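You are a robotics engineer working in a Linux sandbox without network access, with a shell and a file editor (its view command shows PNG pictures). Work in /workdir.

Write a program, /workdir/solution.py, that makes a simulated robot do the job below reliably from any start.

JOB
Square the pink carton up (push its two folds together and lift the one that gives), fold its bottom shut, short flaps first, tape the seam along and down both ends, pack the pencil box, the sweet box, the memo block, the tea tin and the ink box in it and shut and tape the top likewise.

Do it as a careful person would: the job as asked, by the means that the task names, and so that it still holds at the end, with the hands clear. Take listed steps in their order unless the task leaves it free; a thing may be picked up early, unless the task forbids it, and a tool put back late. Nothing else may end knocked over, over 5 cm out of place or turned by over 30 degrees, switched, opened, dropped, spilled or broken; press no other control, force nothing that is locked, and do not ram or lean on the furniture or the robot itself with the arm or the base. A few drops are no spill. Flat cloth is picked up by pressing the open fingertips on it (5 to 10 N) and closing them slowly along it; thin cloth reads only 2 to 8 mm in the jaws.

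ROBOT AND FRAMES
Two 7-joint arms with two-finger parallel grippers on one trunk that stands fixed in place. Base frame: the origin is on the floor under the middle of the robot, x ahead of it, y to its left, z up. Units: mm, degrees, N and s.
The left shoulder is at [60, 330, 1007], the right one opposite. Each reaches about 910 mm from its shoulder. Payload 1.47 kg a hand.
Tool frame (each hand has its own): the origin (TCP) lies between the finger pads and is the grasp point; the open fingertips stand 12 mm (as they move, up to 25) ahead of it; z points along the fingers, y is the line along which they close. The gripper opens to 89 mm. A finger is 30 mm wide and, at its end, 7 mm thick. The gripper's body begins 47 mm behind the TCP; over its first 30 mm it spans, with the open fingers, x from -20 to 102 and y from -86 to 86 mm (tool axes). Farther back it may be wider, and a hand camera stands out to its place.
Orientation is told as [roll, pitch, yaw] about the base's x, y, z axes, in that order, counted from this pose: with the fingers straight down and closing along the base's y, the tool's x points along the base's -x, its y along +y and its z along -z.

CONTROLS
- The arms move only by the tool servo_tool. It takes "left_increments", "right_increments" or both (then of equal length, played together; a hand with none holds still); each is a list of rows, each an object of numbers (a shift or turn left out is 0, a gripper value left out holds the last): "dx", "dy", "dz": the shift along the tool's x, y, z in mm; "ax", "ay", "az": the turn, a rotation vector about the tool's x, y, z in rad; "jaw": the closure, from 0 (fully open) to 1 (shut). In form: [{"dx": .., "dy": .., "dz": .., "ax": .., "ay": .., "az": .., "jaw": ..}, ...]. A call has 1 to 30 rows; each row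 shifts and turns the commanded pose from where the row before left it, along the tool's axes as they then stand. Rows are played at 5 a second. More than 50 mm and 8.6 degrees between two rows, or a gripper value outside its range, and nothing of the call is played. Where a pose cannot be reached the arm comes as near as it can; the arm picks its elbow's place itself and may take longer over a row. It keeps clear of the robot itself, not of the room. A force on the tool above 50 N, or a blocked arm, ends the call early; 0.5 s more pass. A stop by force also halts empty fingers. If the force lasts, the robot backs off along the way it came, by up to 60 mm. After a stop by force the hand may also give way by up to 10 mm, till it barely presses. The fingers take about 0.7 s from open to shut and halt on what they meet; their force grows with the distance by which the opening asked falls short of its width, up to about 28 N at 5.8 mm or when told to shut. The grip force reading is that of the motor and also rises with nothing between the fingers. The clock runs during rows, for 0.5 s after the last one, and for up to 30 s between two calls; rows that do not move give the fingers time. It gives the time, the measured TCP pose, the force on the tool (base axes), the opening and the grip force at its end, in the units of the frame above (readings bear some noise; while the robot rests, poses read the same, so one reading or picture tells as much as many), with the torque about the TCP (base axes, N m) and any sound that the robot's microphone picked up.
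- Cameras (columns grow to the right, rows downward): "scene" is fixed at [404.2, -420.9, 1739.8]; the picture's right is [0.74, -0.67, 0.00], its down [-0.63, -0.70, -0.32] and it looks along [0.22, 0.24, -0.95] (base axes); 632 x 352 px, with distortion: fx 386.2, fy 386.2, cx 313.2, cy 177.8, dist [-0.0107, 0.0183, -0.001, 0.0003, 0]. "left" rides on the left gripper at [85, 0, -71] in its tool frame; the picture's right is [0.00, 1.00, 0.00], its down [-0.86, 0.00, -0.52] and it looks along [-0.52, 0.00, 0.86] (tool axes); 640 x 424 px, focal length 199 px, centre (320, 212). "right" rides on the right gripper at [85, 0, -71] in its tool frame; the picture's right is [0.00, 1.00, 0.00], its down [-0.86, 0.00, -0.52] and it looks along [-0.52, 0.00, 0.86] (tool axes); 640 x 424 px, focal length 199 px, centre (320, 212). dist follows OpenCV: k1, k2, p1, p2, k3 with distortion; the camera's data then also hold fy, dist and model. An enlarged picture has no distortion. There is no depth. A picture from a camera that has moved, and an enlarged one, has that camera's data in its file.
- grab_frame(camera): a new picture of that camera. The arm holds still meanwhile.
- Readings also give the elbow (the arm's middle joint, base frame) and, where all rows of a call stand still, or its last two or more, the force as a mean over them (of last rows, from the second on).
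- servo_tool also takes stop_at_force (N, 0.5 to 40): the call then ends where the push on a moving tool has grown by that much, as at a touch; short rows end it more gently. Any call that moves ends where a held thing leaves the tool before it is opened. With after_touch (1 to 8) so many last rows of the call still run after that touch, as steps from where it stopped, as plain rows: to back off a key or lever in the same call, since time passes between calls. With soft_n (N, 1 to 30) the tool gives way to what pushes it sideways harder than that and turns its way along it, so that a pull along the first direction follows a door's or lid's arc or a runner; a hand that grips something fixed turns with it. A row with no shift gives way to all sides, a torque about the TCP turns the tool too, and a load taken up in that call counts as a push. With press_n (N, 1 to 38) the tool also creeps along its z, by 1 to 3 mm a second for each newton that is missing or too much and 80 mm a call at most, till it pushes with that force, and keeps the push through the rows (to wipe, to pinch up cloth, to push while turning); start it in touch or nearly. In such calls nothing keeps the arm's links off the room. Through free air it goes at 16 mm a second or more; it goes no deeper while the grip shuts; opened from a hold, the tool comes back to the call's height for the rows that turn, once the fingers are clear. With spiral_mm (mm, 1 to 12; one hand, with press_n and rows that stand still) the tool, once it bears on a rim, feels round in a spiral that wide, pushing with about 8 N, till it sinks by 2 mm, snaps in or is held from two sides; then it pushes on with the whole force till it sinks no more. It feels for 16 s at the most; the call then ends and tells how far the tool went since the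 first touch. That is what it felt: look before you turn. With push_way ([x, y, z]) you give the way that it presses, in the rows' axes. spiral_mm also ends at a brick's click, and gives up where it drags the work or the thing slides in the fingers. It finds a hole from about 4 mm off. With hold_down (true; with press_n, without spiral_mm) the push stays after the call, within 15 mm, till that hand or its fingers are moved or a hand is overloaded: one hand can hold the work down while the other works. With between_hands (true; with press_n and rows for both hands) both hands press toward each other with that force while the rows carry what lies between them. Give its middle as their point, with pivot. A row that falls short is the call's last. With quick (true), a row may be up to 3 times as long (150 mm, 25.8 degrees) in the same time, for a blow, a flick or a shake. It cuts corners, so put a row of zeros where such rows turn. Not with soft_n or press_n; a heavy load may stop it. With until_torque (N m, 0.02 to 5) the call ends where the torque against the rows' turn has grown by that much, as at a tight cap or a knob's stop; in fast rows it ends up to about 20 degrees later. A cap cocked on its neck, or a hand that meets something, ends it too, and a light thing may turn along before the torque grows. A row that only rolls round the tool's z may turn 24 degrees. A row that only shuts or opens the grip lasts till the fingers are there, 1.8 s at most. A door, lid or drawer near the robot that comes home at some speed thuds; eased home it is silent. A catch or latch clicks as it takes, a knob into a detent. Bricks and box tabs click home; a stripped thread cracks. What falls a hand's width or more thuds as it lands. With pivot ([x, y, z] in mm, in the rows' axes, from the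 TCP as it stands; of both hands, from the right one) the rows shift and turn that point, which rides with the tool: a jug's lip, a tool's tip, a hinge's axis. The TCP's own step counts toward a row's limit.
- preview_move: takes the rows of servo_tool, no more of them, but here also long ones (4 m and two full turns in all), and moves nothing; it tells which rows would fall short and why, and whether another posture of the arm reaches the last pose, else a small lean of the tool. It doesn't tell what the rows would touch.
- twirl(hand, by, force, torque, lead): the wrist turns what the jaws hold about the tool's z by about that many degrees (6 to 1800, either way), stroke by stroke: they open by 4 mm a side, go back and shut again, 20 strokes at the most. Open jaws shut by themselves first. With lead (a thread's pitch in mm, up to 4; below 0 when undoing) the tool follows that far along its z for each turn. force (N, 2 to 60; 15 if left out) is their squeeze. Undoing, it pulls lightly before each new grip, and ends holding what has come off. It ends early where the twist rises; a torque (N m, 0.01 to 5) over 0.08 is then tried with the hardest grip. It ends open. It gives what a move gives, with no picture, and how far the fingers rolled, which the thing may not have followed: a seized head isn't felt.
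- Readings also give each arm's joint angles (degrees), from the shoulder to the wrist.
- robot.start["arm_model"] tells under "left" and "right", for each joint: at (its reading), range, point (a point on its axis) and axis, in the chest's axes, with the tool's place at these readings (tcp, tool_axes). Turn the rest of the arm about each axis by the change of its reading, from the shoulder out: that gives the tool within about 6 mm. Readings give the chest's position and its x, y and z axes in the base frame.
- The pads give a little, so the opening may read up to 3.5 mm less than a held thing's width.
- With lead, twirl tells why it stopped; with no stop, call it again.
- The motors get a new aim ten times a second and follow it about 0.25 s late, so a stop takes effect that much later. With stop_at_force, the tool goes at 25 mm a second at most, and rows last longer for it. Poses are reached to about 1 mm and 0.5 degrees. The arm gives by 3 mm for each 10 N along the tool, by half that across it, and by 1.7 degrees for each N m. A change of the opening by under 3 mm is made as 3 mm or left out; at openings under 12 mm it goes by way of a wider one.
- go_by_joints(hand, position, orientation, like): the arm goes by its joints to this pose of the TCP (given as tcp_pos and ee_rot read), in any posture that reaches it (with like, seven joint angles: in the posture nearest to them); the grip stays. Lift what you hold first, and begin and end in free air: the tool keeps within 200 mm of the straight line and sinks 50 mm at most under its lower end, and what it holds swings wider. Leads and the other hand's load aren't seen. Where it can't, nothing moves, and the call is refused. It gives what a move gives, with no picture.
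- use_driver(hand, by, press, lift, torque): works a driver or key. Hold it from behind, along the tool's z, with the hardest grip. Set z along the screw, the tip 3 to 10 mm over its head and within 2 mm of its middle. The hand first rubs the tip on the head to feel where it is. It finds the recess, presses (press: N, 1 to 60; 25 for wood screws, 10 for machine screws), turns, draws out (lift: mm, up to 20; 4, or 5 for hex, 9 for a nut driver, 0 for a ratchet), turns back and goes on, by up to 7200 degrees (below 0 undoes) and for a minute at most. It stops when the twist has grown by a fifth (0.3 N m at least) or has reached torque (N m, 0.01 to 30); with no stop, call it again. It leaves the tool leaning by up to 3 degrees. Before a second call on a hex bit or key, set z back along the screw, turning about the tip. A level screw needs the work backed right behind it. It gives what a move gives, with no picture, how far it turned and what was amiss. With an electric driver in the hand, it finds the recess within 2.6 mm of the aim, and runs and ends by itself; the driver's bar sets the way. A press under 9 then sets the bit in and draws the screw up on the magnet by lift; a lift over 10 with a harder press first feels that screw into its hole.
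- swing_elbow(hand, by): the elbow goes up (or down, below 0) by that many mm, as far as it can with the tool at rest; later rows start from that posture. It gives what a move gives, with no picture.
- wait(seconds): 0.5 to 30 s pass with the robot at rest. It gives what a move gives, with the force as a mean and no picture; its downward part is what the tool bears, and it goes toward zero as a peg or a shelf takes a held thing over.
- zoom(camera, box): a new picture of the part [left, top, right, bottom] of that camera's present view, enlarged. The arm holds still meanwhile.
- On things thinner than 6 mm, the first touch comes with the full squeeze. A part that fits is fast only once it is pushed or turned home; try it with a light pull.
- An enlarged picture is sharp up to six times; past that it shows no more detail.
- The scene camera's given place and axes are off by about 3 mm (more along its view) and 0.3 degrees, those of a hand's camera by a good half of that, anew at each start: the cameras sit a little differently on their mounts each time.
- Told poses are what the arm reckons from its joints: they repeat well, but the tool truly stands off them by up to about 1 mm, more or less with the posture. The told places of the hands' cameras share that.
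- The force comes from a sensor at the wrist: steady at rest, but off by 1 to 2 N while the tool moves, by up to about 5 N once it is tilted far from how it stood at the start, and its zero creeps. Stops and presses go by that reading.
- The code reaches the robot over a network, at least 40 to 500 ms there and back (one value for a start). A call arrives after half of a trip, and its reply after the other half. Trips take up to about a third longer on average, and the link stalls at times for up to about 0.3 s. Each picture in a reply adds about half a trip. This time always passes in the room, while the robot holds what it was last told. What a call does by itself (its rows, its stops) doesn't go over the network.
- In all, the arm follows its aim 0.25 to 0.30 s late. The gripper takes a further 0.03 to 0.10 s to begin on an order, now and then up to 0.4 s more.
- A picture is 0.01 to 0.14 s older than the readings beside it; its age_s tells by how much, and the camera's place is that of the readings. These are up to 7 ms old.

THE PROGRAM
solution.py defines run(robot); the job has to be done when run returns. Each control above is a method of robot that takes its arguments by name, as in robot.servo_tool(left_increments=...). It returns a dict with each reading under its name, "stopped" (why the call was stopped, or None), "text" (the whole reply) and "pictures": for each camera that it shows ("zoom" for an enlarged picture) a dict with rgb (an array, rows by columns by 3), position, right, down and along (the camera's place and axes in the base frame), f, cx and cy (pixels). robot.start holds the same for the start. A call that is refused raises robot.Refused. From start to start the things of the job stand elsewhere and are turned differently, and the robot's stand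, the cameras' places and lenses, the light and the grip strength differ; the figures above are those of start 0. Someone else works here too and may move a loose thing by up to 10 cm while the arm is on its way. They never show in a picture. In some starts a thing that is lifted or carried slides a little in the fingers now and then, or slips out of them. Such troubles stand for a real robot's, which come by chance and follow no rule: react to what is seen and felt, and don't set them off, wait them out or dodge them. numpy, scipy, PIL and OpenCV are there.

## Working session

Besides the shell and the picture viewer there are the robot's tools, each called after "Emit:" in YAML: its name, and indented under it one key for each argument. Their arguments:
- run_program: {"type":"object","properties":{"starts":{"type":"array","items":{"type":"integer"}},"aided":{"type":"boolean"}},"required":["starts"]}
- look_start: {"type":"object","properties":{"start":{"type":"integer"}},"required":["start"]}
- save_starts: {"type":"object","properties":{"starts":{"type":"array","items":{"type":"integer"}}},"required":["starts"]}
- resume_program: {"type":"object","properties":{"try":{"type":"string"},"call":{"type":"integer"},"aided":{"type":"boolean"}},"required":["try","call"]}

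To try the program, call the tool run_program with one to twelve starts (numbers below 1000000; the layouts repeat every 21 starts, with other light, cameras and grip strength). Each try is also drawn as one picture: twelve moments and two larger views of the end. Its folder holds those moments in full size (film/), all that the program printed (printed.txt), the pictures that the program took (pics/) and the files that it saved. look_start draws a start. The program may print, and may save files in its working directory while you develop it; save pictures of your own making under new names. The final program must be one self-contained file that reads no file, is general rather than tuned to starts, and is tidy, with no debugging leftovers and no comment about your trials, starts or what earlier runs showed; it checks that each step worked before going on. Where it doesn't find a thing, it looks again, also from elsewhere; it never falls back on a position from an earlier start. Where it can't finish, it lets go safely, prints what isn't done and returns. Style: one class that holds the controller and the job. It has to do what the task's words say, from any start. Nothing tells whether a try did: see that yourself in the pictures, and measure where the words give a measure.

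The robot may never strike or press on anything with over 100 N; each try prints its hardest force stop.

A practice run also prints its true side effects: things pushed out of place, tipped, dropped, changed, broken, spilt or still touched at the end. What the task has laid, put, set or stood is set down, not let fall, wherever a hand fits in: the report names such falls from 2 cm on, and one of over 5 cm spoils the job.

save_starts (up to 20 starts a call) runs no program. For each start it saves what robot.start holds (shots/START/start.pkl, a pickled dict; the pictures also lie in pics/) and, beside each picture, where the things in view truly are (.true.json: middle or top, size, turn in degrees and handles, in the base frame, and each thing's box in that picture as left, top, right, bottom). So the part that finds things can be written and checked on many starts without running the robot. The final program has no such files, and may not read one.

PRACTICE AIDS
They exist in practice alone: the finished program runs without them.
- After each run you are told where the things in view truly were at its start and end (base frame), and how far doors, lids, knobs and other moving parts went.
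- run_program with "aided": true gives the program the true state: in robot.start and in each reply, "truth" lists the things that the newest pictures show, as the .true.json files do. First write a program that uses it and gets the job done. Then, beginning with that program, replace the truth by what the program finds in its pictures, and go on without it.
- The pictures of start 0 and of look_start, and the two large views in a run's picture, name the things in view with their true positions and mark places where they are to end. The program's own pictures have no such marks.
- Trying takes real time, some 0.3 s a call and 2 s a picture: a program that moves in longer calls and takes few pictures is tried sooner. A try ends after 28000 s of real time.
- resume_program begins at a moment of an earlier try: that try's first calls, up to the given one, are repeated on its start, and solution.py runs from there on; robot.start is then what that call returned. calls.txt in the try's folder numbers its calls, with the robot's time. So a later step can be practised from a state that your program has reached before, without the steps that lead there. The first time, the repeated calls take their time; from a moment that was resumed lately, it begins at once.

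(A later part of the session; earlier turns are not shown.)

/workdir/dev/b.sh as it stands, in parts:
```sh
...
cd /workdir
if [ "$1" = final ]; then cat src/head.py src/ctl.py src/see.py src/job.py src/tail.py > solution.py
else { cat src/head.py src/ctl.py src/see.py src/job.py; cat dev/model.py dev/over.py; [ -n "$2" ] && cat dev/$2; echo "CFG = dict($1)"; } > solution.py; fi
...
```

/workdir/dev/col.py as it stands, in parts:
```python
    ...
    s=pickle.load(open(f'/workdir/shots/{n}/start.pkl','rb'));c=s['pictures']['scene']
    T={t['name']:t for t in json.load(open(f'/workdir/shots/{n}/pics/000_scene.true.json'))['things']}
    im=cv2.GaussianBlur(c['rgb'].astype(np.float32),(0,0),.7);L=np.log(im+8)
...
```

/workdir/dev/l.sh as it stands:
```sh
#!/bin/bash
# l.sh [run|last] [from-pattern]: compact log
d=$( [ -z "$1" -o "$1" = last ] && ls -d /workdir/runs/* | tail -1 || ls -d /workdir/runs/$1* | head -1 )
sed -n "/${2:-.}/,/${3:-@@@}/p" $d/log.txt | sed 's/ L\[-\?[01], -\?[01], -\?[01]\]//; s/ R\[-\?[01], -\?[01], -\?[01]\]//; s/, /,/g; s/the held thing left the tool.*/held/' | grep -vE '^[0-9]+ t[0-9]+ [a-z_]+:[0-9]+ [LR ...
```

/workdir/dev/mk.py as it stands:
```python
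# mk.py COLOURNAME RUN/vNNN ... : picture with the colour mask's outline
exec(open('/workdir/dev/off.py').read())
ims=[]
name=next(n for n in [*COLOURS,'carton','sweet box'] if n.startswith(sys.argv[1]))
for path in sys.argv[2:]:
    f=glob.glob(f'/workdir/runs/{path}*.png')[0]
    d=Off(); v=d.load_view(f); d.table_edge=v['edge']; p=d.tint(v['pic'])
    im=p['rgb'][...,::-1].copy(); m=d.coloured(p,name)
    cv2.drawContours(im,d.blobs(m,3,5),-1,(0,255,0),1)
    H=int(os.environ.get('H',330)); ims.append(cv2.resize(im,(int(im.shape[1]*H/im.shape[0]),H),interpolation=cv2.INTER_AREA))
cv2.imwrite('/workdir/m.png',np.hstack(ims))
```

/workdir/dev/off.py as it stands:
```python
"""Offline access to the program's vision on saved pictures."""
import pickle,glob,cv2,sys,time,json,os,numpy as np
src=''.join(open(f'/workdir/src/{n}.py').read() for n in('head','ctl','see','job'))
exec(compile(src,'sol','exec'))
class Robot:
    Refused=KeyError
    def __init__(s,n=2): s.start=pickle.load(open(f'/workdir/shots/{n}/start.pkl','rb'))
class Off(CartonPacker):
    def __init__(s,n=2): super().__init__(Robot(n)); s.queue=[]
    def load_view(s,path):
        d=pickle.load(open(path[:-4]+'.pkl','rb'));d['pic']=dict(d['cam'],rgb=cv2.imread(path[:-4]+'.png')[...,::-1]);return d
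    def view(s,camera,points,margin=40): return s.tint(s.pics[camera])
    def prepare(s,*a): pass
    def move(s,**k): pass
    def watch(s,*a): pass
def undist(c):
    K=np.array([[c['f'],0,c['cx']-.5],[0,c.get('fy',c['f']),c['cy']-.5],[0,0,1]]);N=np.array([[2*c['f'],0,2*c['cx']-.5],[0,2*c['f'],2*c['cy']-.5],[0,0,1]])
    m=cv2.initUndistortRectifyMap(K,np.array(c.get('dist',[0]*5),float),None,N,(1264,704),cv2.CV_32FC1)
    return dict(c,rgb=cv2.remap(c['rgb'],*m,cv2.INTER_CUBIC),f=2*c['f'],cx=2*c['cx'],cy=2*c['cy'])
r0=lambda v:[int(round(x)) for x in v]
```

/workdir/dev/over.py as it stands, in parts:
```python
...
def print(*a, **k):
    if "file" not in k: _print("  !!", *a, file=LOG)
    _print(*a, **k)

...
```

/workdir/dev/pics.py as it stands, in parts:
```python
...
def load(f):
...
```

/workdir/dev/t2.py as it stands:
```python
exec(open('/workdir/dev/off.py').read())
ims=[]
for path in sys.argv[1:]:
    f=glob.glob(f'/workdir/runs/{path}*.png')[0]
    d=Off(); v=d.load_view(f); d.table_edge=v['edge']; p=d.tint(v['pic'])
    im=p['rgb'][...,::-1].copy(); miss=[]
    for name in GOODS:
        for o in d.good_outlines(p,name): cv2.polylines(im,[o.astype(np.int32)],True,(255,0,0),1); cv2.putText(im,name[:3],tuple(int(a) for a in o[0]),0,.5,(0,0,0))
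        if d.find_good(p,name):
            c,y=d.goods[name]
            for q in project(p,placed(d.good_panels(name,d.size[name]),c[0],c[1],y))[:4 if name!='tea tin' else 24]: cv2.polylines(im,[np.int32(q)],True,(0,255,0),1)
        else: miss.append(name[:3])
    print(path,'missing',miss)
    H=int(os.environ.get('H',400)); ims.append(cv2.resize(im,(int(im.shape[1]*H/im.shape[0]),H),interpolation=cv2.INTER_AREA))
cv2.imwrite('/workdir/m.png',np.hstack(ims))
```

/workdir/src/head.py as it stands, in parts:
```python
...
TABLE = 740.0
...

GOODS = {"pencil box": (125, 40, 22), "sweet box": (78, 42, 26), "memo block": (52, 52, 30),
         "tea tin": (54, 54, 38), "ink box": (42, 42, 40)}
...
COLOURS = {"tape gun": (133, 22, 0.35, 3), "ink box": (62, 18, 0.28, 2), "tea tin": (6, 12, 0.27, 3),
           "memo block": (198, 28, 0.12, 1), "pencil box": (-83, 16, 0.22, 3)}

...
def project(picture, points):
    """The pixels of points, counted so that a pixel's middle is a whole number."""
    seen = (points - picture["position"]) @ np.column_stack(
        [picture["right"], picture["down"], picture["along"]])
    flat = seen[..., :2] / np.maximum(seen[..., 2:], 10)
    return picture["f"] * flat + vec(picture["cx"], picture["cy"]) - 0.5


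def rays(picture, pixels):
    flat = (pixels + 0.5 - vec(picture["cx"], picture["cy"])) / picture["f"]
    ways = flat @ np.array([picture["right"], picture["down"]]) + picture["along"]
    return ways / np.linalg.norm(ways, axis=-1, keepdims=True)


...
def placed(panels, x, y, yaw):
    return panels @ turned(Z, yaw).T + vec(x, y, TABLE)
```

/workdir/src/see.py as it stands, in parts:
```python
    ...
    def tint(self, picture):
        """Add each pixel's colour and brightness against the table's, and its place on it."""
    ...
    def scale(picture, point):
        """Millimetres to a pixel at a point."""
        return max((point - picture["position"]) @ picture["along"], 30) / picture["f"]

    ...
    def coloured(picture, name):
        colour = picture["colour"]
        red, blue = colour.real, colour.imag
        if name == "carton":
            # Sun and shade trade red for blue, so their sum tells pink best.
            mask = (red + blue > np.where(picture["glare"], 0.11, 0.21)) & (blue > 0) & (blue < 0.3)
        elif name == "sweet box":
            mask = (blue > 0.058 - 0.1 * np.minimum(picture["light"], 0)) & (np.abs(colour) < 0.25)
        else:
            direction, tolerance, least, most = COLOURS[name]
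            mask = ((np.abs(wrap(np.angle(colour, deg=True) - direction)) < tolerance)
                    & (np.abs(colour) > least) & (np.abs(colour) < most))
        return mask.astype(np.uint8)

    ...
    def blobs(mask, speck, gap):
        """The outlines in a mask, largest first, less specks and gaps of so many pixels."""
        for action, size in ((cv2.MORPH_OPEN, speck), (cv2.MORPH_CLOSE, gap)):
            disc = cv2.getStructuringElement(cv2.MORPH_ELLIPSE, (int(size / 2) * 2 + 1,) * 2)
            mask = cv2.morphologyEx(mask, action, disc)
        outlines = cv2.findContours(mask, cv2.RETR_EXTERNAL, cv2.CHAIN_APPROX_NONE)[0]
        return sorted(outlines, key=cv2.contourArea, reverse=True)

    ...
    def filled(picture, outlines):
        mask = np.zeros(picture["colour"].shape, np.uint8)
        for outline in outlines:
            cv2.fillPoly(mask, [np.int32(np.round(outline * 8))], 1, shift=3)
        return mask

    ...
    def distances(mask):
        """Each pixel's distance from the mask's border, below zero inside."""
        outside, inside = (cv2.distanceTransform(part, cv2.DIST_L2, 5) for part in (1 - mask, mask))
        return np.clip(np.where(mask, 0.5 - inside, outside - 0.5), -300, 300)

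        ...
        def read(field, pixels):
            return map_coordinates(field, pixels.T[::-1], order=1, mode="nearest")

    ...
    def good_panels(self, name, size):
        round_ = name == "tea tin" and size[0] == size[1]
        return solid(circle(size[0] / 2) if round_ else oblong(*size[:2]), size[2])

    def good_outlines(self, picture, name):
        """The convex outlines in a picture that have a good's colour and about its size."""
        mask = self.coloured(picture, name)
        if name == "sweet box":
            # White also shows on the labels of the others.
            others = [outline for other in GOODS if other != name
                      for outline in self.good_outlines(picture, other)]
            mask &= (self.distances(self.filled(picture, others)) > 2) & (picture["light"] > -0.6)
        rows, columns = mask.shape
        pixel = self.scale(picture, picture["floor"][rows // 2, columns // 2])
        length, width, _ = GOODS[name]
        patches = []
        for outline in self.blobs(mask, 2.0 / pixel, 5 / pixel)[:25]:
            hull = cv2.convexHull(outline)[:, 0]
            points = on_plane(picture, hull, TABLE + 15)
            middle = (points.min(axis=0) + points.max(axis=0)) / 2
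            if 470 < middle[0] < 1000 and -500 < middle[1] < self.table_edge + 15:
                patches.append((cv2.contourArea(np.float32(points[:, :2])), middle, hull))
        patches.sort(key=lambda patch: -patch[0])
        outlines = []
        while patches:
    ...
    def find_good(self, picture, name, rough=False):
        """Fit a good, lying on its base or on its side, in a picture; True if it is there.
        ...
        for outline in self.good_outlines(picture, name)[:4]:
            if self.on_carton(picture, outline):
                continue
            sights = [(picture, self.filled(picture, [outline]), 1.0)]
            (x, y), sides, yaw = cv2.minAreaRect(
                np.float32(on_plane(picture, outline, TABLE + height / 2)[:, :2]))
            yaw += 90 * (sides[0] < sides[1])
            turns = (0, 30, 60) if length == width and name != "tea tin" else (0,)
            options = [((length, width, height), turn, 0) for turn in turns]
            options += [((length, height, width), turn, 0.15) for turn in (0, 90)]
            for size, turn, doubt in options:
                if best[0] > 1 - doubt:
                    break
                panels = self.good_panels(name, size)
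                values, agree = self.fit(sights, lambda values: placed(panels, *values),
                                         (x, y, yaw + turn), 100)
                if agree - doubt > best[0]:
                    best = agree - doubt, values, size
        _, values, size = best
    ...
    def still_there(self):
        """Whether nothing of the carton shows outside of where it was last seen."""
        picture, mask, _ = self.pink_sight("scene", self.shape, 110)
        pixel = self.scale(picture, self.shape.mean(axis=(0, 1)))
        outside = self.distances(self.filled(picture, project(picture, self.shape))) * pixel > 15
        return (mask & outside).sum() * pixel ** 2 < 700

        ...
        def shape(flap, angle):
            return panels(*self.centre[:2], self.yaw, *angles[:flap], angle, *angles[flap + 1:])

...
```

```bash
cd /workdir && python3 dev/mk.py carton 045_start0/v096 045_start16/v062 045_start16/v063; cp m.png m1.png; H=330 python3 dev/t2.py 043_start0/v092 045_start16/v012 042_start10/v009;  python3 -c "
import cv2,numpy as np
a,b=cv2.imread('m1.png'),cv2.imread('m.png');W=max(a.shape[1],b.shape[1])
cv2.imwrite('m.png',np.vstack([cv2.copyMakeBorder(i,0,0,0,W-i.shape[1],0) for i in(a,b)]))"
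```

```text
043_start0/v092 missing ['pen']
045_start16/v012 missing []
042_start10/v009 missing ['swe', 'mem', 'tea', 'ink']
```

View /workdir/m.png

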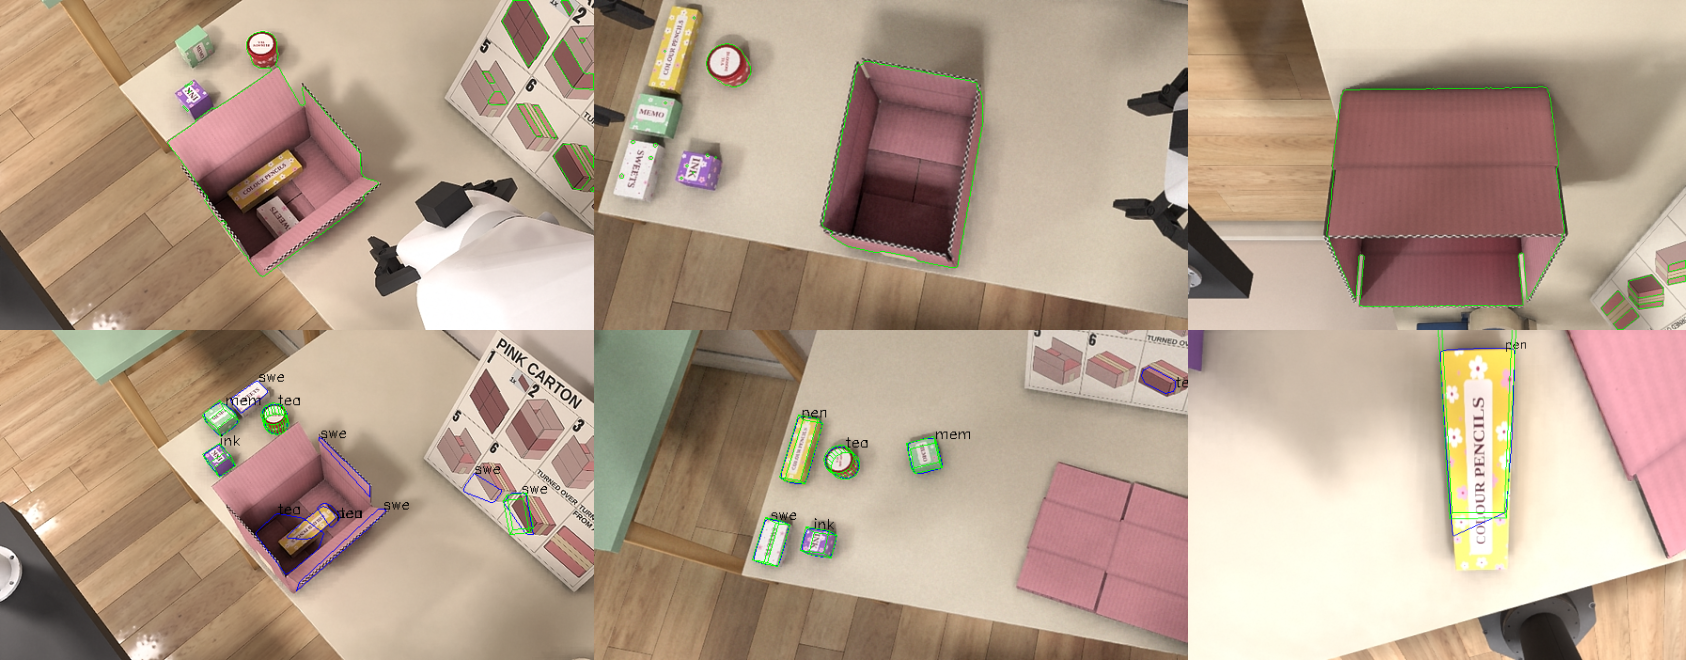

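```bash
cd /workdir && python3 - <<'E'
p='src/see.py'; s=open(p).read()
s=s.replace('''            mask = (red + blue > np.where(picture["glare"], 0.11, 0.21)) & (blue > 0) & (blue < 0.3)
''','''            mask = ((red + blue > np.where(picture["glare"], 0.11, 0.21))
                    & (blue > 0.2 * red - 0.03) & (blue < 0.3) & (red < 0.62))
''')
s=s.replace("return (mask & outside).sum() * pixel ** 2 < 700","return (mask & outside).sum() * pixel ** 2 < 1500")
s=s.replace('''        for outline in self.blobs(mask, 2.0 / pixel, 5 / pixel)[:25]:''','''        for outline in self.blobs(mask, (5 if name == "sweet box" else 2) / pixel, 5 / pixel)[:25]:''')
s=s.replace('''            options = [((length, width, height), turn, 0) for turn in turns]
            options += [((length, height, width), turn, 0.15) for turn in (0, 90)]
''','''            # An unlikely place or side has to fit all the better.
            astray = 0.3 * (np.linalg.norm(self.goods[name][0] - (x, y, TABLE)) > 140
                            if name in self.goods else x > 890)
            options = [((length, width, height), turn, astray) for turn in turns]
            options += [((length, height, width), turn, astray + 0.15 + 0.1 * rough) for turn in (0, 90)]
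''')
open(p,'w').write(s)
p='src/head.py'; s=open(p).read()
s=s.replace('"pencil box": (-83, 16, 0.22, 3)','"pencil box": (-89, 23, 0.22, 3)')
open(p,'w').write(s)
E
python3 dev/vg.py; python3 dev/vc.py 2
```

```text
look_d ink 13 miss 0 bad 0 1.1; look_d mem 10 miss 0 bad 0 1.0; look_d pen 5 miss 0 bad 0 1.9; look_d swe 8 miss 4 bad 0 1.4; look_d tea 13 miss 0 bad 0 1.1; shot_s ink 60 miss 0 bad 0 5.3; shot_s mem 60 miss 0 bad 1 5.5; shot_s pen 60 miss 6 bad 2 6.0; shot_s swe 60 miss 3 bad 0 5.6; shot_s tea 60 miss 13 bad 0 5.0; sight_ ink 35 miss 0 bad 0 1.2; sight_ mem 48 miss 0 bad 1 1.3; sight_ pen 52 miss 0 bad 1 1.1; sight_ swe 53 miss 2 bad 2 1.5; sight_ tea 67 miss 0 bad 0 1.1; survey ink 138 miss 0 bad 0 2.3; survey mem 115 miss 2 bad 0 2.7; survey pen 102 miss 0 bad 2 2.2; survey swe 104 miss 3 bad 1 2.2; survey tea 146 miss 3 bad 0 2.7; 
042_start8/v010:swe:miss 042_start9/v007:pen:5/11side 042_start9/v012:pen:5/11side 042_start9/v013:swe:miss 042_start9/v017:swe:miss 043_start12/v013:swe:miss 043_start12/v093:swe:miss 043_start13/v096:swe:miss 044_start7/v008:pen:4/1 044_start7/v013:swe:4/1 044_start7/v018:mem:4/0 045_start13/v084:swe:4/0 045_start16/v012:swe:4/0side 2:scene:tea:miss 5:scene:swe:miss 6:scene:pen:miss 9:scene:mem:9/1side 9:scene:tea:miss 10:scene:swe:miss 10:scene:tea:miss 15:scene:tea:miss 18:scene:tea:miss 20:scene:tea:miss 21:scene:pen:10/8side 22:scene:pen:miss 22:scene:tea:miss 26:scene:pen:16/21 27:scene:pen:miss 27:scene:tea:miss 33:scene:pen:miss 33:scene:tea:miss 37:scene:tea:miss 38:scene:tea:miss 41:scene:tea:miss 47:scene:swe:miss 48:scene:pen:miss 49:scene:pen:miss 55:scene:tea:miss
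102 q [0.47 0.79 0.91] pos [ 1.9  3.9 99. ] yaw [ 0.5  2.8 99. ] flap [ 3.  8. 99.] moved 1
043_start0/v149:q0.47,99mm,99,f99,moved 045_start0/v065:q0.86,2mm,2,f93 045_start16/v062:q0.80,4mm,-5,f2 045_start20/v055:q0.81,1mm,-1,f63
```

```bash
cd /workdir && cat > dev/t2.py <<'E'
# t2.py NAME src... : crop round a good with mask (red), outlines (blue), fit (green)
exec(open('/workdir/dev/pics.py').read())
name=next(n for n in GOODS if n.startswith(sys.argv[1])); ims=[]
for path in sys.argv[2:]:
    d,kind,pic,T,_=load(path if ':' in path else glob.glob(f'/workdir/runs/{path}*.png')[0]); p=d.tint(pic)
    im=p['rgb'][...,::-1].copy(); m=d.coloured(p,name)>0; im[m]=im[m]*.6+np.array([0,0,100])
    for o in d.good_outlines(p,name): cv2.polylines(im,[o.astype(np.int32)],True,(255,0,0),1)
    if d.find_good(p,name):
        c,y=d.goods[name]
        for q in project(p,placed(d.good_panels(name,d.size[name]),c[0],c[1],y))[:4 if name!='tea tin' else 24]: cv2.polylines(im,[np.int32(q)],True,(0,255,0),1)
    c=np.array(T[name]['centre']); u,v=project(p,c); h=int(95/d.scale(p,c))
    ims.append(cv2.resize(cv2.getRectSubPix(im,(2*h,2*h),(float(u),float(v))),(230,230),interpolation=cv2.INTER_AREA))
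cv2.imwrite('/workdir/m.png',np.hstack(ims))
E
cat > dev/vs.sh <<'E'
python3 -c "
import cv2,numpy as np,sys
I=[cv2.imread(f) for f in sys.argv[1:]];W=max(i.shape[1] for i in I)
cv2.imwrite('/workdir/m.png',np.vstack([cv2.copyMakeBorder(i,0,0,0,W-i.shape[1],0) for i in I]))" "$@"
E
python3 dev/t2.py swe 042_start8/v010 043_start13/v096 5:scene 47:scene 045_start16/v012 045_start13/v084; cp m.png m1.png; python3 dev/t2.py pen 6:scene 22:scene 26:scene 48:scene 49:scene 33:scene; cp m.png m2.png;  python3 dev/t2.py tea 2:scene 9:scene 10:scene 20:scene 22:scene 38:scene; cp m.png m3.png; bash dev/vs.sh m1.png m2.png m3.png
```

```text
(no output)
```

View /workdir/m.png

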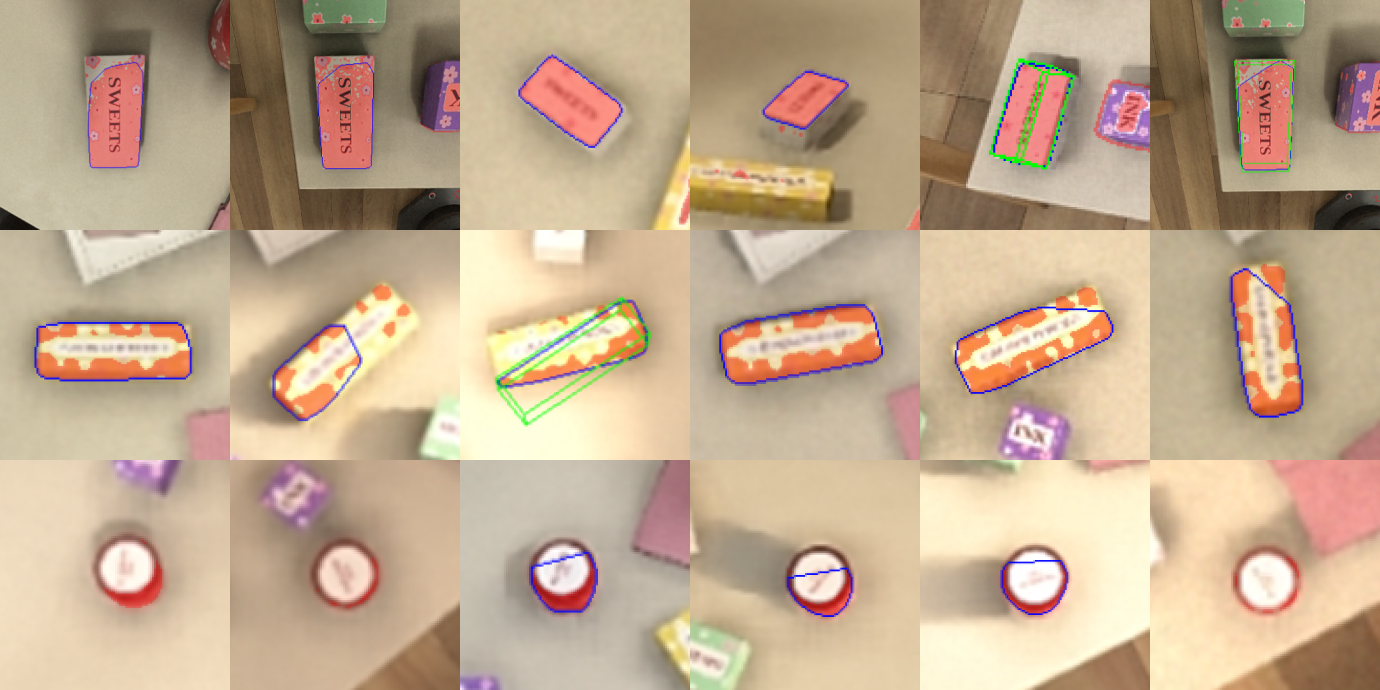

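```bash
cd /workdir && python3 - <<'E'
p='src/see.py'; s=open(p).read()
s=s.replace('''            mask = (blue > 0.058 - 0.1 * np.minimum(picture["light"], 0)) & (np.abs(colour) < 0.25)
''','''            # White is only a little bluer than the table next to it, and so are some shadows.
            bare = np.float32((np.abs(colour) < 0.12) & (blue < 0.04))
            reach = (int(0.2 * picture["f"]),) * 2
            table = cv2.blur(blue * bare, reach) / (cv2.blur(bare, reach) + 0.02)
            least = 0.056 - 0.08 * np.minimum(picture["light"], 0)
            mask = (blue - table > least) & (np.abs(colour) < 0.25) & (picture["light"] > -0.7)
''')
s=s.replace('''            mask &= (self.distances(self.filled(picture, others)) > 2) & (picture["light"] > -0.6)''','''            mask &= self.distances(self.filled(picture, others)) > 2''')
s=s.replace('''(5 if name == "sweet box" else 2) / pixel''','''(3 if name == "sweet box" else 2) / pixel''')
open(p,'w').write(s)
p='src/head.py'; s=open(p).read()
s=s.replace('"pencil box": (-89, 23, 0.22, 3)','"pencil box": (-89, 23, 0.16, 3)')
open(p,'w').write(s)
import json,numpy as np
C=np.array([t['centre'][:2] for n in range(21) for t in json.load(open(f'shots/{n}/pics/000_scene.true.json'))['things'] if t['name'] in('pencil box','sweet box','memo block','tea tin','ink box')]); print(C.min(0),C.max(0),np.sort(C[:,0])[-8:])
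E
python3 dev/vg.py swe pen; python3 dev/mk.py carton 045_start0/v065 045_start0/v066 045_start20/v055 045_start20/v056
```

```text
[ 520. -149.] [896. 305.] [857. 861. 862. 864. 875. 878. 894. 896.]
look_d pen 5 miss 0 bad 0 1.6; look_d swe 8 miss 4 bad 0 1.9; shot_s pen 60 miss 3 bad 4 6.3; shot_s swe 60 miss 2 bad 0 5.5; sight_ pen 52 miss 0 bad 1 1.1; sight_ swe 53 miss 0 bad 0 1.4; survey pen 102 miss 5 bad 1 2.3; survey swe 104 miss 3 bad 0 2.1; 
042_start8/v007:pen:7/12side 042_start9/v013:swe:miss 042_start9/v017:swe:miss 043_start12/v013:swe:miss 043_start12/v093:swe:miss 044_start7/v008:pen:4/1 5:scene:swe:miss 6:scene:pen:miss 12:scene:pen:1/10side 23:scene:pen:7/10side 26:scene:pen:14/21 27:scene:pen:miss 47:scene:swe:miss 48:scene:pen:miss 54:scene:pen:3/11side
```

View /workdir/m.png

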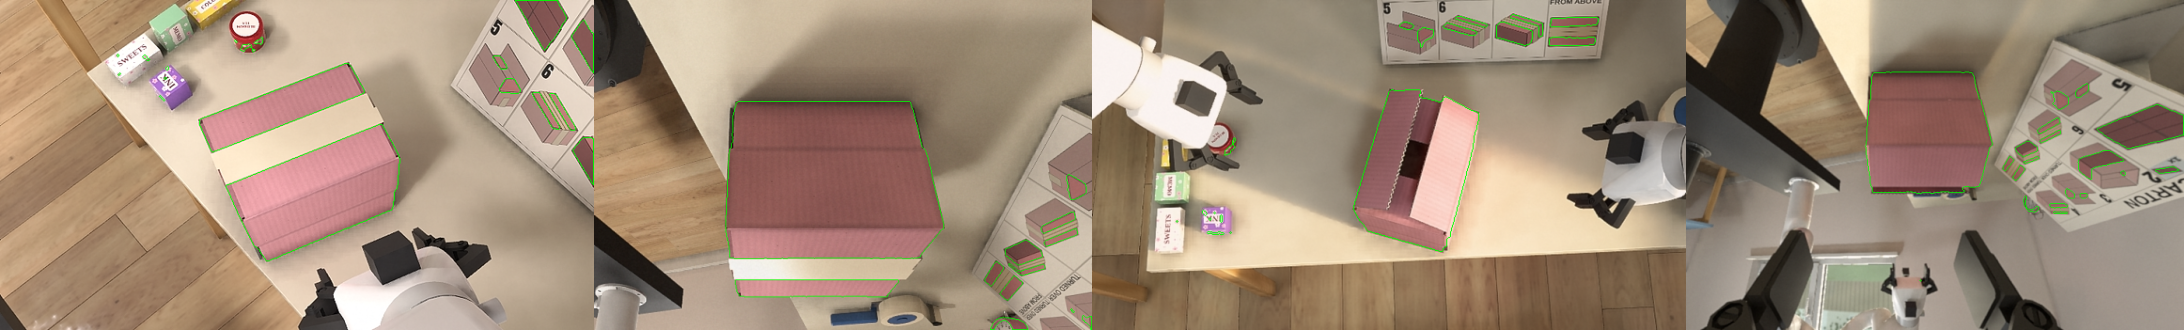

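```bash
cd /workdir && sed -i 's/x > 890)/x > 915)/' src/see.py; W=170 dev/l.sh 045_start0 'STAGE 7' 'STAGE 8' | cut -c1-170 | grep -vE "press_roller|gun_seen" | head -30; for s in 12 16; do echo "-- $s"; P=1 W=130 dev/l.sh 045_start$s 'STAGE 21' 'Attempt 1' | grep -v "press_roller" | tail -12; done; grep "run_tape:155" runs/045_start1[36]/joints.txt | cut -c1-170 | tail -7
```

```text
== STAGE 7 tape the bottom after call 237 centre [610,-49] yaw -18
  > v054_find_gun_r ([631,-626],-5) e[-1,1]0.3
  > v055_sight_gun_r ([632,-626],-5) e[0,1]0.0
  > v056_sight_grip_r [41.4  2.5 42.4] true handle [1,0,0] centre [1,0,-1]
247 t564 take_gun:1435 R R[0,2,-5] w89/22
248 t569 gauge_gun:1467 R R[0,2,-4] w89/22
249 t572 gauge_gun:1469 R R[0,1,-4] w89/22
  > v057_sight_grip_r [41.8  1.6 42.7] true handle [1,0,1] centre [1,0,0]
251 t574 gauge_gun:1473 R R[0,1,-4] w89/22
252 t578 gauge_gun:1474 R R[0,1,-3] w89/22 STOP row 11 (right hand): 
253 t579 gauge_gun:1478 R R[0,1,-4] w89/22
254 t584 run_tape:1527 L R[0,1,-4] w80/22
255 t586 close_in:1137 L R[1,1,-4] w80/22
257 t590 run_tape:1529 L L[-4,2,17] R[1,1,-4] w62/22
258 t594 run_tape:1532 R L[-3,2,17] R[0,1,-4] w62/22
  > v059_sight_grip_r [41.2  2.4 42.5] true handle [1,1,1] centre [1,-1,0]
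267 t608 run_tape:1538 R L[-2,1,17] R[1,1,3] w62/22 | heard: rip
272 t618 run_tape:1543 L R[1,1,4] w63/22
273 t621 run_tape:1544 L L[-3,2,17] R[1,1,4] w62/22
299 t668 run_tape:1556 R L[3,0,16] R[-10,4,1] w62/22 | heard: snap
300 t670 run_tape:1557 R L[2,0,16] R[0,1,-5] w62/22
301 t675 run_tape:1558 R L[1,0,16] R[0,1,-4] w62/22
302 t678 run_tape:1560 L R[1,1,-4] w61/22
303 t682 return_gun:1449 R w61/0 STOP row 18 (right hand): held
  at tape:1573 run_tape:1561 return_gun:1449 move:349
  > 60fail front[591,-123,866] yaw-18 tilt90 in[615,-50,911] tube91 B[l94 r90 f90 b90] T[l0 r-0 f1 b1] 
  !! Attempt 1 to tape the bottom failed: a held thing slipped out
310 t688 back_off:1690 L R[0,2,0] w73/0
312 t692 let_go:1047 R R[0,2,0] w73/12
314 t696 back_off:1690 R R[0,2,-1] w73/12
-- 12
     k81 z857 lean50 f8.1 drift 8.7 -0.7 w22.0
     k96 z857 lean55 f9.1 drift 8.7 0.6 w22.4
     k96 z857 lean55 f7.5 drift 8.7 0.6 w22.4
     k98 z857 lean55 f7.7 drift 8.7 0.6 w22.4
     k100 z857 lean55 f6.5 drift 8.7 0.6 w22.0
     k102 z857 lean55 f2.7 drift 8.7 0.6 w22.0
     k104 z857 lean55 f0.2 drift 8.7 0.6 w22.0
     k120 z841 lean55 f1.2 drift -0.0 0.6 w22.0
     k120 z841 lean55 f3.3 drift -2.6 0.6 w22.0
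     k120 z841 lean55 f5.9 drift -3.1 0.6 w22.0
  > 127fail front[586,-123,792] yaw163 tilt90 in[609,-49,748] tube91 B[l90 r90 f90 b90] T[l90 r90 f90 b90] 
  !! Attempt 1 to tape the top failed: the tape gun is caught
-- 16
     k120 z841 lean55 f2.0 drift 3.0 -1.6 w22.0
     k120 z841 lean55 f4.1 drift 1.0 -1.6 w22.0
     k120 z841 lean55 f4.8 drift -0.3 -1.6 w22.0
     k120 z841 lean55 f5.9 drift -0.8 -1.6 w22.0
     k120 z830 lean55 f6.0 drift -1.2 -1.6 w22.4
     k120 z817 lean55 f5.3 drift -2.2 -1.6 w22.4
     k120 z804 lean55 f6.3 drift -2.4 -1.6 w22.4
     k120 z790 lean55 f5.8 drift -3.0 -1.6 w22.4
556 t1344 run_tape:1556 R L[0,2,15] R[-6,2,-5] w62/22 | right OOR: row 4 (row 4: the arm would meet the robot's body; short by 7.0
  at tape:1573 run_tape:1556 move:341 play:379
  > 118fail front[587,-123,792] yaw163 tilt90 in[609,-49,748] tube92 B[l90 r90 f90 b90] T[l90 r90 f90 b90] 
  !! Attempt 1 to tape the top failed: the right hand cannot reach its aim
runs/045_start13/joints.txt:618 run_tape:1556 [-136, -53, 132, 84, 88, 96, -130] [-11, -24, 63, 142, 128, 10, 29] [606, 23, 867] [401, 18, 971]
runs/045_start13/joints.txt:619 run_tape:1557 [-136, -53, 132, 84, 88, 96, -130] [-3, -20, 55, 142, 119, 8, 37] [606, 23, 867] [407, 15, 980]
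runs/045_start13/joints.txt:620 run_tape:1558 [-136, -53, 132, 84, 88, 96, -130] [1, -8, -16, 117, 47, 72, 75] [606, 23, 867] [539, -298, 1084]
runs/045_start16/joints.txt:249 run_tape:1556 [-26, 57, 61, 81, 9, 63, -94] [-2, -27, 50, 141, 98, 12, 57] [628, 24, 942] [423, 17, 1045]
runs/045_start16/joints.txt:250 run_tape:1557 [-26, 57, 61, 81, 9, 63, -94] [-2, -27, 47, 141, 89, 16, 66] [628, 24, 942] [431, 12, 1052]
runs/045_start16/joints.txt:251 run_tape:1558 [-26, 57, 61, 81, 9, 63, -94] [-7, -5, -10, 105, 49, 80, 80] [627, 24, 942] [557, -303, 1155]
runs/045_start16/joints.txt:556 run_tape:1556 [-4, 48, 25, 80, 41, 66, -116] [-25, -111, 90, 156, 138, 59, 83] [623, 16, 868] [383, 25, 943]
```

```bash
cd /workdir && for s in 12 16; do echo "-- $s"; sed -n '/STAGE 21/,$p' runs/045_start$s/log.txt | grep -B4 -A12 "Attempt 1 to tape" | grep -vE "^  >|^     k" | cut -c1-190 | sed 's/, /,/g' | head -12; grep -c snap runs/045_start$s/log.txt;  grep "tape True\|tape False" runs/045_start$s/log.txt | tr '\n' ' '; done; grep -E "press_roller|take_gun" runs/045_start12/joints.txt | awk 'NR%9==0' | tail -6 | cut -d']' -f2,4; grep -E "press_roller" runs/045_start12/joints.txt | tail -3 | cut -d']' -f2,4;  grep -E "press_roller|take_gun" runs/045_start16/joints.txt | awk 'NR%7==0' | tail -7 | cut -d']' -f2,4
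```

```text
-- 12
585 t1225 press_roller:1493 R L[-2,-1,14] R[-12,2,12] w63/22
  at tape:1573 run_tape:1554 press_roller:1889 press_roller:1494 roller_force:1485
  !! Attempt 1 to tape the top failed: the tape gun is caught
590 t1228 let_go:1047 L L[0,-2,0] R[-7,2,9] w75/22
591 t1229 back_off:1690 L L[0,-2,0] R[-7,2,9] w75/22
592 t1231 back_off:1690 L L[-1,-2,-1] R[-6,2,9] w75/22
593 t1234 back_off:1690 L L[0,-2,0] R[-7,2,9] w75/22
594 t1234 back_off:1690 R L[0,-2,0] R[0,0,-5] w75/22
595 t1236 back_off:1690 R L[0,-2,0] R[0,0,-4] w75/22
596 t1241 back_off:1690 R L[0,-2,0] R[0,0,-4] w75/22 | heard: snap
597 t1245 return_gun:1449 R L[-1,-2,0] R[0,0,-4] w75/22
599 t1247 return_gun:1453 R L[-1,-2,0] R[0,0,-4] w75/22
5
  > v059_is_taped_l tape True   > v060_is_taped_r tape True   > v061_is_taped_r tape True   > v135_is_taped_l tape True   > v136_is_taped_r tape True   > v137_is_taped_r tape False   > v148_is_taped_l tape True   > v149_is_taped_r tape True   > v150_is_taped_r tape True -- 16
556 t1344 run_tape:1556 R L[0,2,15] R[-6,2,-5] w62/22 | right OOR: row 4 (row 4: the arm would meet the robot's body; short by 7.0 mm and 2.0 degrees)
  at tape:1573 run_tape:1556 move:341 play:379
  !! Attempt 1 to tape the top failed: the right hand cannot reach its aim
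561 t1348 let_go:1047 L L[0,2,1] R[-2,0,-4] w75/22
562 t1349 back_off:1690 L L[1,2,1] R[-2,0,-4] w75/22
563 t1352 back_off:1690 L L[1,2,0] R[-2,0,-5] w75/22
564 t1354 back_off:1690 L L[0,2,0] R[-2,0,-4] w75/22
565 t1355 back_off:1690 R L[0,2,1] R[-1,0,-4] w75/22
566 t1357 back_off:1690 R L[1,2,1] R[-1,0,-4] w75/22
567 t1362 back_off:1690 R L[1,2,1] R[-1,0,-5] w75/22 | heard: snap
568 t1366 return_gun:1449 R L[0,2,1] R[0,0,-4] w75/22
570 t1369 return_gun:1453 R L[0,2,1] R[-1,0,-4] w75/22
4
  > v054_is_taped_l tape True   > v055_is_taped_r tape True   > v056_is_taped_r tape True   > v126_is_taped_l tape True   > v127_is_taped_r tape True   > v128_is_taped_r tape True  [-16, -49, 76, 144, 158, 10, 9] [367, 30, 988
 [-66, 44, 50, 120, 49, 2, -103] [627, -506, 774
 [-22, 37, 45, 81, 20, 43, 105] [739, -99, 1040
 [-38, -5, 64, 123, 71, 25, 68] [574, -41, 1049
 [-19, -59, 79, 147, 148, 18, 24] [379, 23, 988
 [-17, -55, 78, 147, 146, 16, 26] [370, 26, 983
 [-20, -58, 83, 148, 151, 20, 25] [371, 26, 959
 [-21, -59, 85, 148, 154, 21, 25] [372, 26, 946
 [-23, -60, 88, 149, 158, 22, 23] [371, 26, 932
 [-16, -53, 76, 145, 141, 15, 29] [372, 35, 1006
 [-26, 41, 50, 87, 16, 37, 104] [736, -100, 989
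 [-28, 33, 52, 88, 20, 42, 108] [709, -89, 1054
 [-49, -13, 73, 124, 78, 30, 66] [566, -39, 1050
 [-19, -63, 81, 148, 145, 18, 32] [373, 27, 988
 [-16, -60, 80, 148, 144, 16, 34] [360, 30, 984
 [-21, -64, 87, 149, 151, 22, 32] [367, 29, 946
```

```bash
cd /workdir && for s in 12 13 16; do f=$(ls runs/045_start$s/v*is_taped_r.png | tail -2); python3 - $f $(ls runs/045_start$s/*end_z.png) $s <<'E'
import cv2,sys,numpy as np
I=[cv2.imread(f) for f in sys.argv[1:-1]]; cv2.imwrite(f'm{sys.argv[-1]}.png',np.hstack([cv2.resize(i,(int(i.shape[1]*220/i.shape[0]),220),interpolation=cv2.INTER_AREA) for i in I]))
E
done; bash dev/vs.sh m12.png m13.png m16.png
```

```text
(no output)
```

View /workdir/m.png

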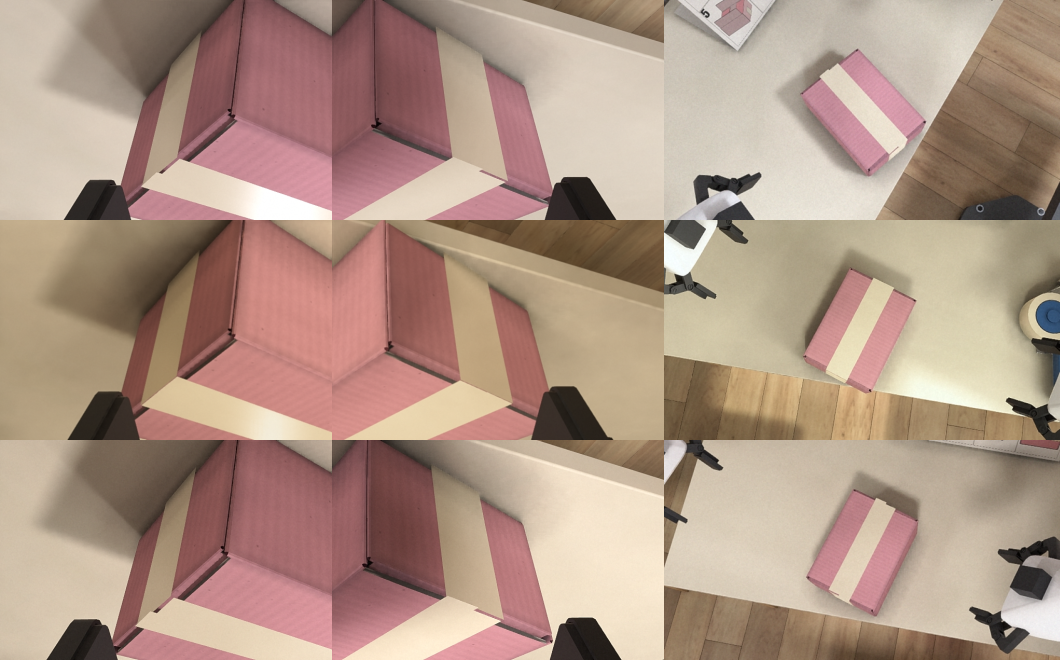

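```bash
cd /workdir && cat > dev/lf.py <<'E'
exec(open('/workdir/dev/off.py').read())
sift=cv2.SIFT_create(contrastThreshold=0.015)
for run in sorted(glob.glob('/workdir/runs/04[235]_*')):
    P=[]
    for f in glob.glob(run+'/cal*.pkl'):
        pics=pickle.load(open(f,'rb')); pics=[{k:np.array(x) if isinstance(x,list) else x for k,x in p.items()} for p in pics]
        sp=[sift.detectAndCompute(cv2.cvtColor(p['rgb'],cv2.COLOR_RGB2GRAY),None) for p in pics]
        for i,j in combinations(range(4),2):
            px=np.array([(sp[i][0][a.queryIdx].pt,sp[j][0][a.trainIdx].pt) for a,b in cv2.BFMatcher().knnMatch(sp[i][1],sp[j][1],k=2) if a.distance<.7*b.distance])
            if not len(px): continue
            a,b=rays(pics[i],px[:,0]),rays(pics[j],px[:,1]); d=pics[j]['position']-pics[i]['position']; n=np.cross(a,b); nn=(n*n).sum(1)
            t=(np.cross(d,b)*n).sum(1)/nn; ok=(np.abs(n@d)/np.sqrt(nn)<3)&(t>0)&(nn>.02)
            P.append((pics[i]['position']+a*t[:,None])[ok])
    P=np.vstack(P); P=P[(P[:,0]>800)&(P[:,0]<1150)&(P[:,2]>TABLE+45)&(P[:,2]<TABLE+300)&(abs(P[:,1]+100)<350)]
    A=np.c_[np.ones(len(P)),P[:,1]+110,P[:,2]-TABLE]; c=least_squares(lambda c:A@c-P[:,0],[900,0,.5],loss='cauchy',f_scale=3).x
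    I=P[abs(A@c-P[:,0])<6]; print(run[-7:],len(I),f'x0 {c[0]:.0f} dy{c[1]:.2f} dz{c[2]:.2f} y{I[:,1].min():.0f}..{I[:,1].max():.0f}',end=' | ')
E
python3 dev/lf.py
```

```text
_start0 48 x0 907 dy-0.03 dz0.58 y-447..-72 | _start1 35 x0 906 dy-0.09 dz0.56 y-348..15 | start10 14 x0 960 dy0.04 dz0.56 y-373..-61 | start11 53 x0 921 dy-0.02 dz0.57 y-403..-80 | start15 20 x0 889 dy-0.03 dz0.67 y-405..-282 | _start3 25 x0 962 dy0.13 dz0.55 y-445..-81 | _start4 5 x0 933 dy0.17 dz0.99 y-363..-151 | _start5 23 x0 877 dy-0.19 dz0.47 y-385..-108 | _start6 16 x0 956 dy-0.03 dz0.61 y-345..-145 | _start7 57 x0 884 dy-0.02 dz0.53 y-414..-68 | _start8 41 x0 837 dy-0.16 dz0.61 y-438..-46 | _start9 28 x0 940 dy-0.05 dz0.52 y-388..-83 | _start0 47 x0 909 dy-0.02 dz0.57 y-411..-72 | start12 13 x0 948 dy-0.02 dz0.67 y-359..-98 | start13 36 x0 928 dy0.01 dz0.59 y-345..1 | start15 14 x0 833 dy-0.21 dz0.72 y-404..24 | _start7 67 x0 881 dy-0.02 dz0.58 y-441..-55 | _start0 46 x0 907 dy-0.03 dz0.59 y-428..-75 | start12 16 x0 961 dy0.01 dz0.53 y-338..-48 | start13 29 x0 925 dy-0.01 dz0.61 y-346..-13 | start16 17 x0 930 dy-0.04 dz0.58 y-386..-146 | start20 71 x0 855 dy0.01 dz0.59 y-388..6 | 
```

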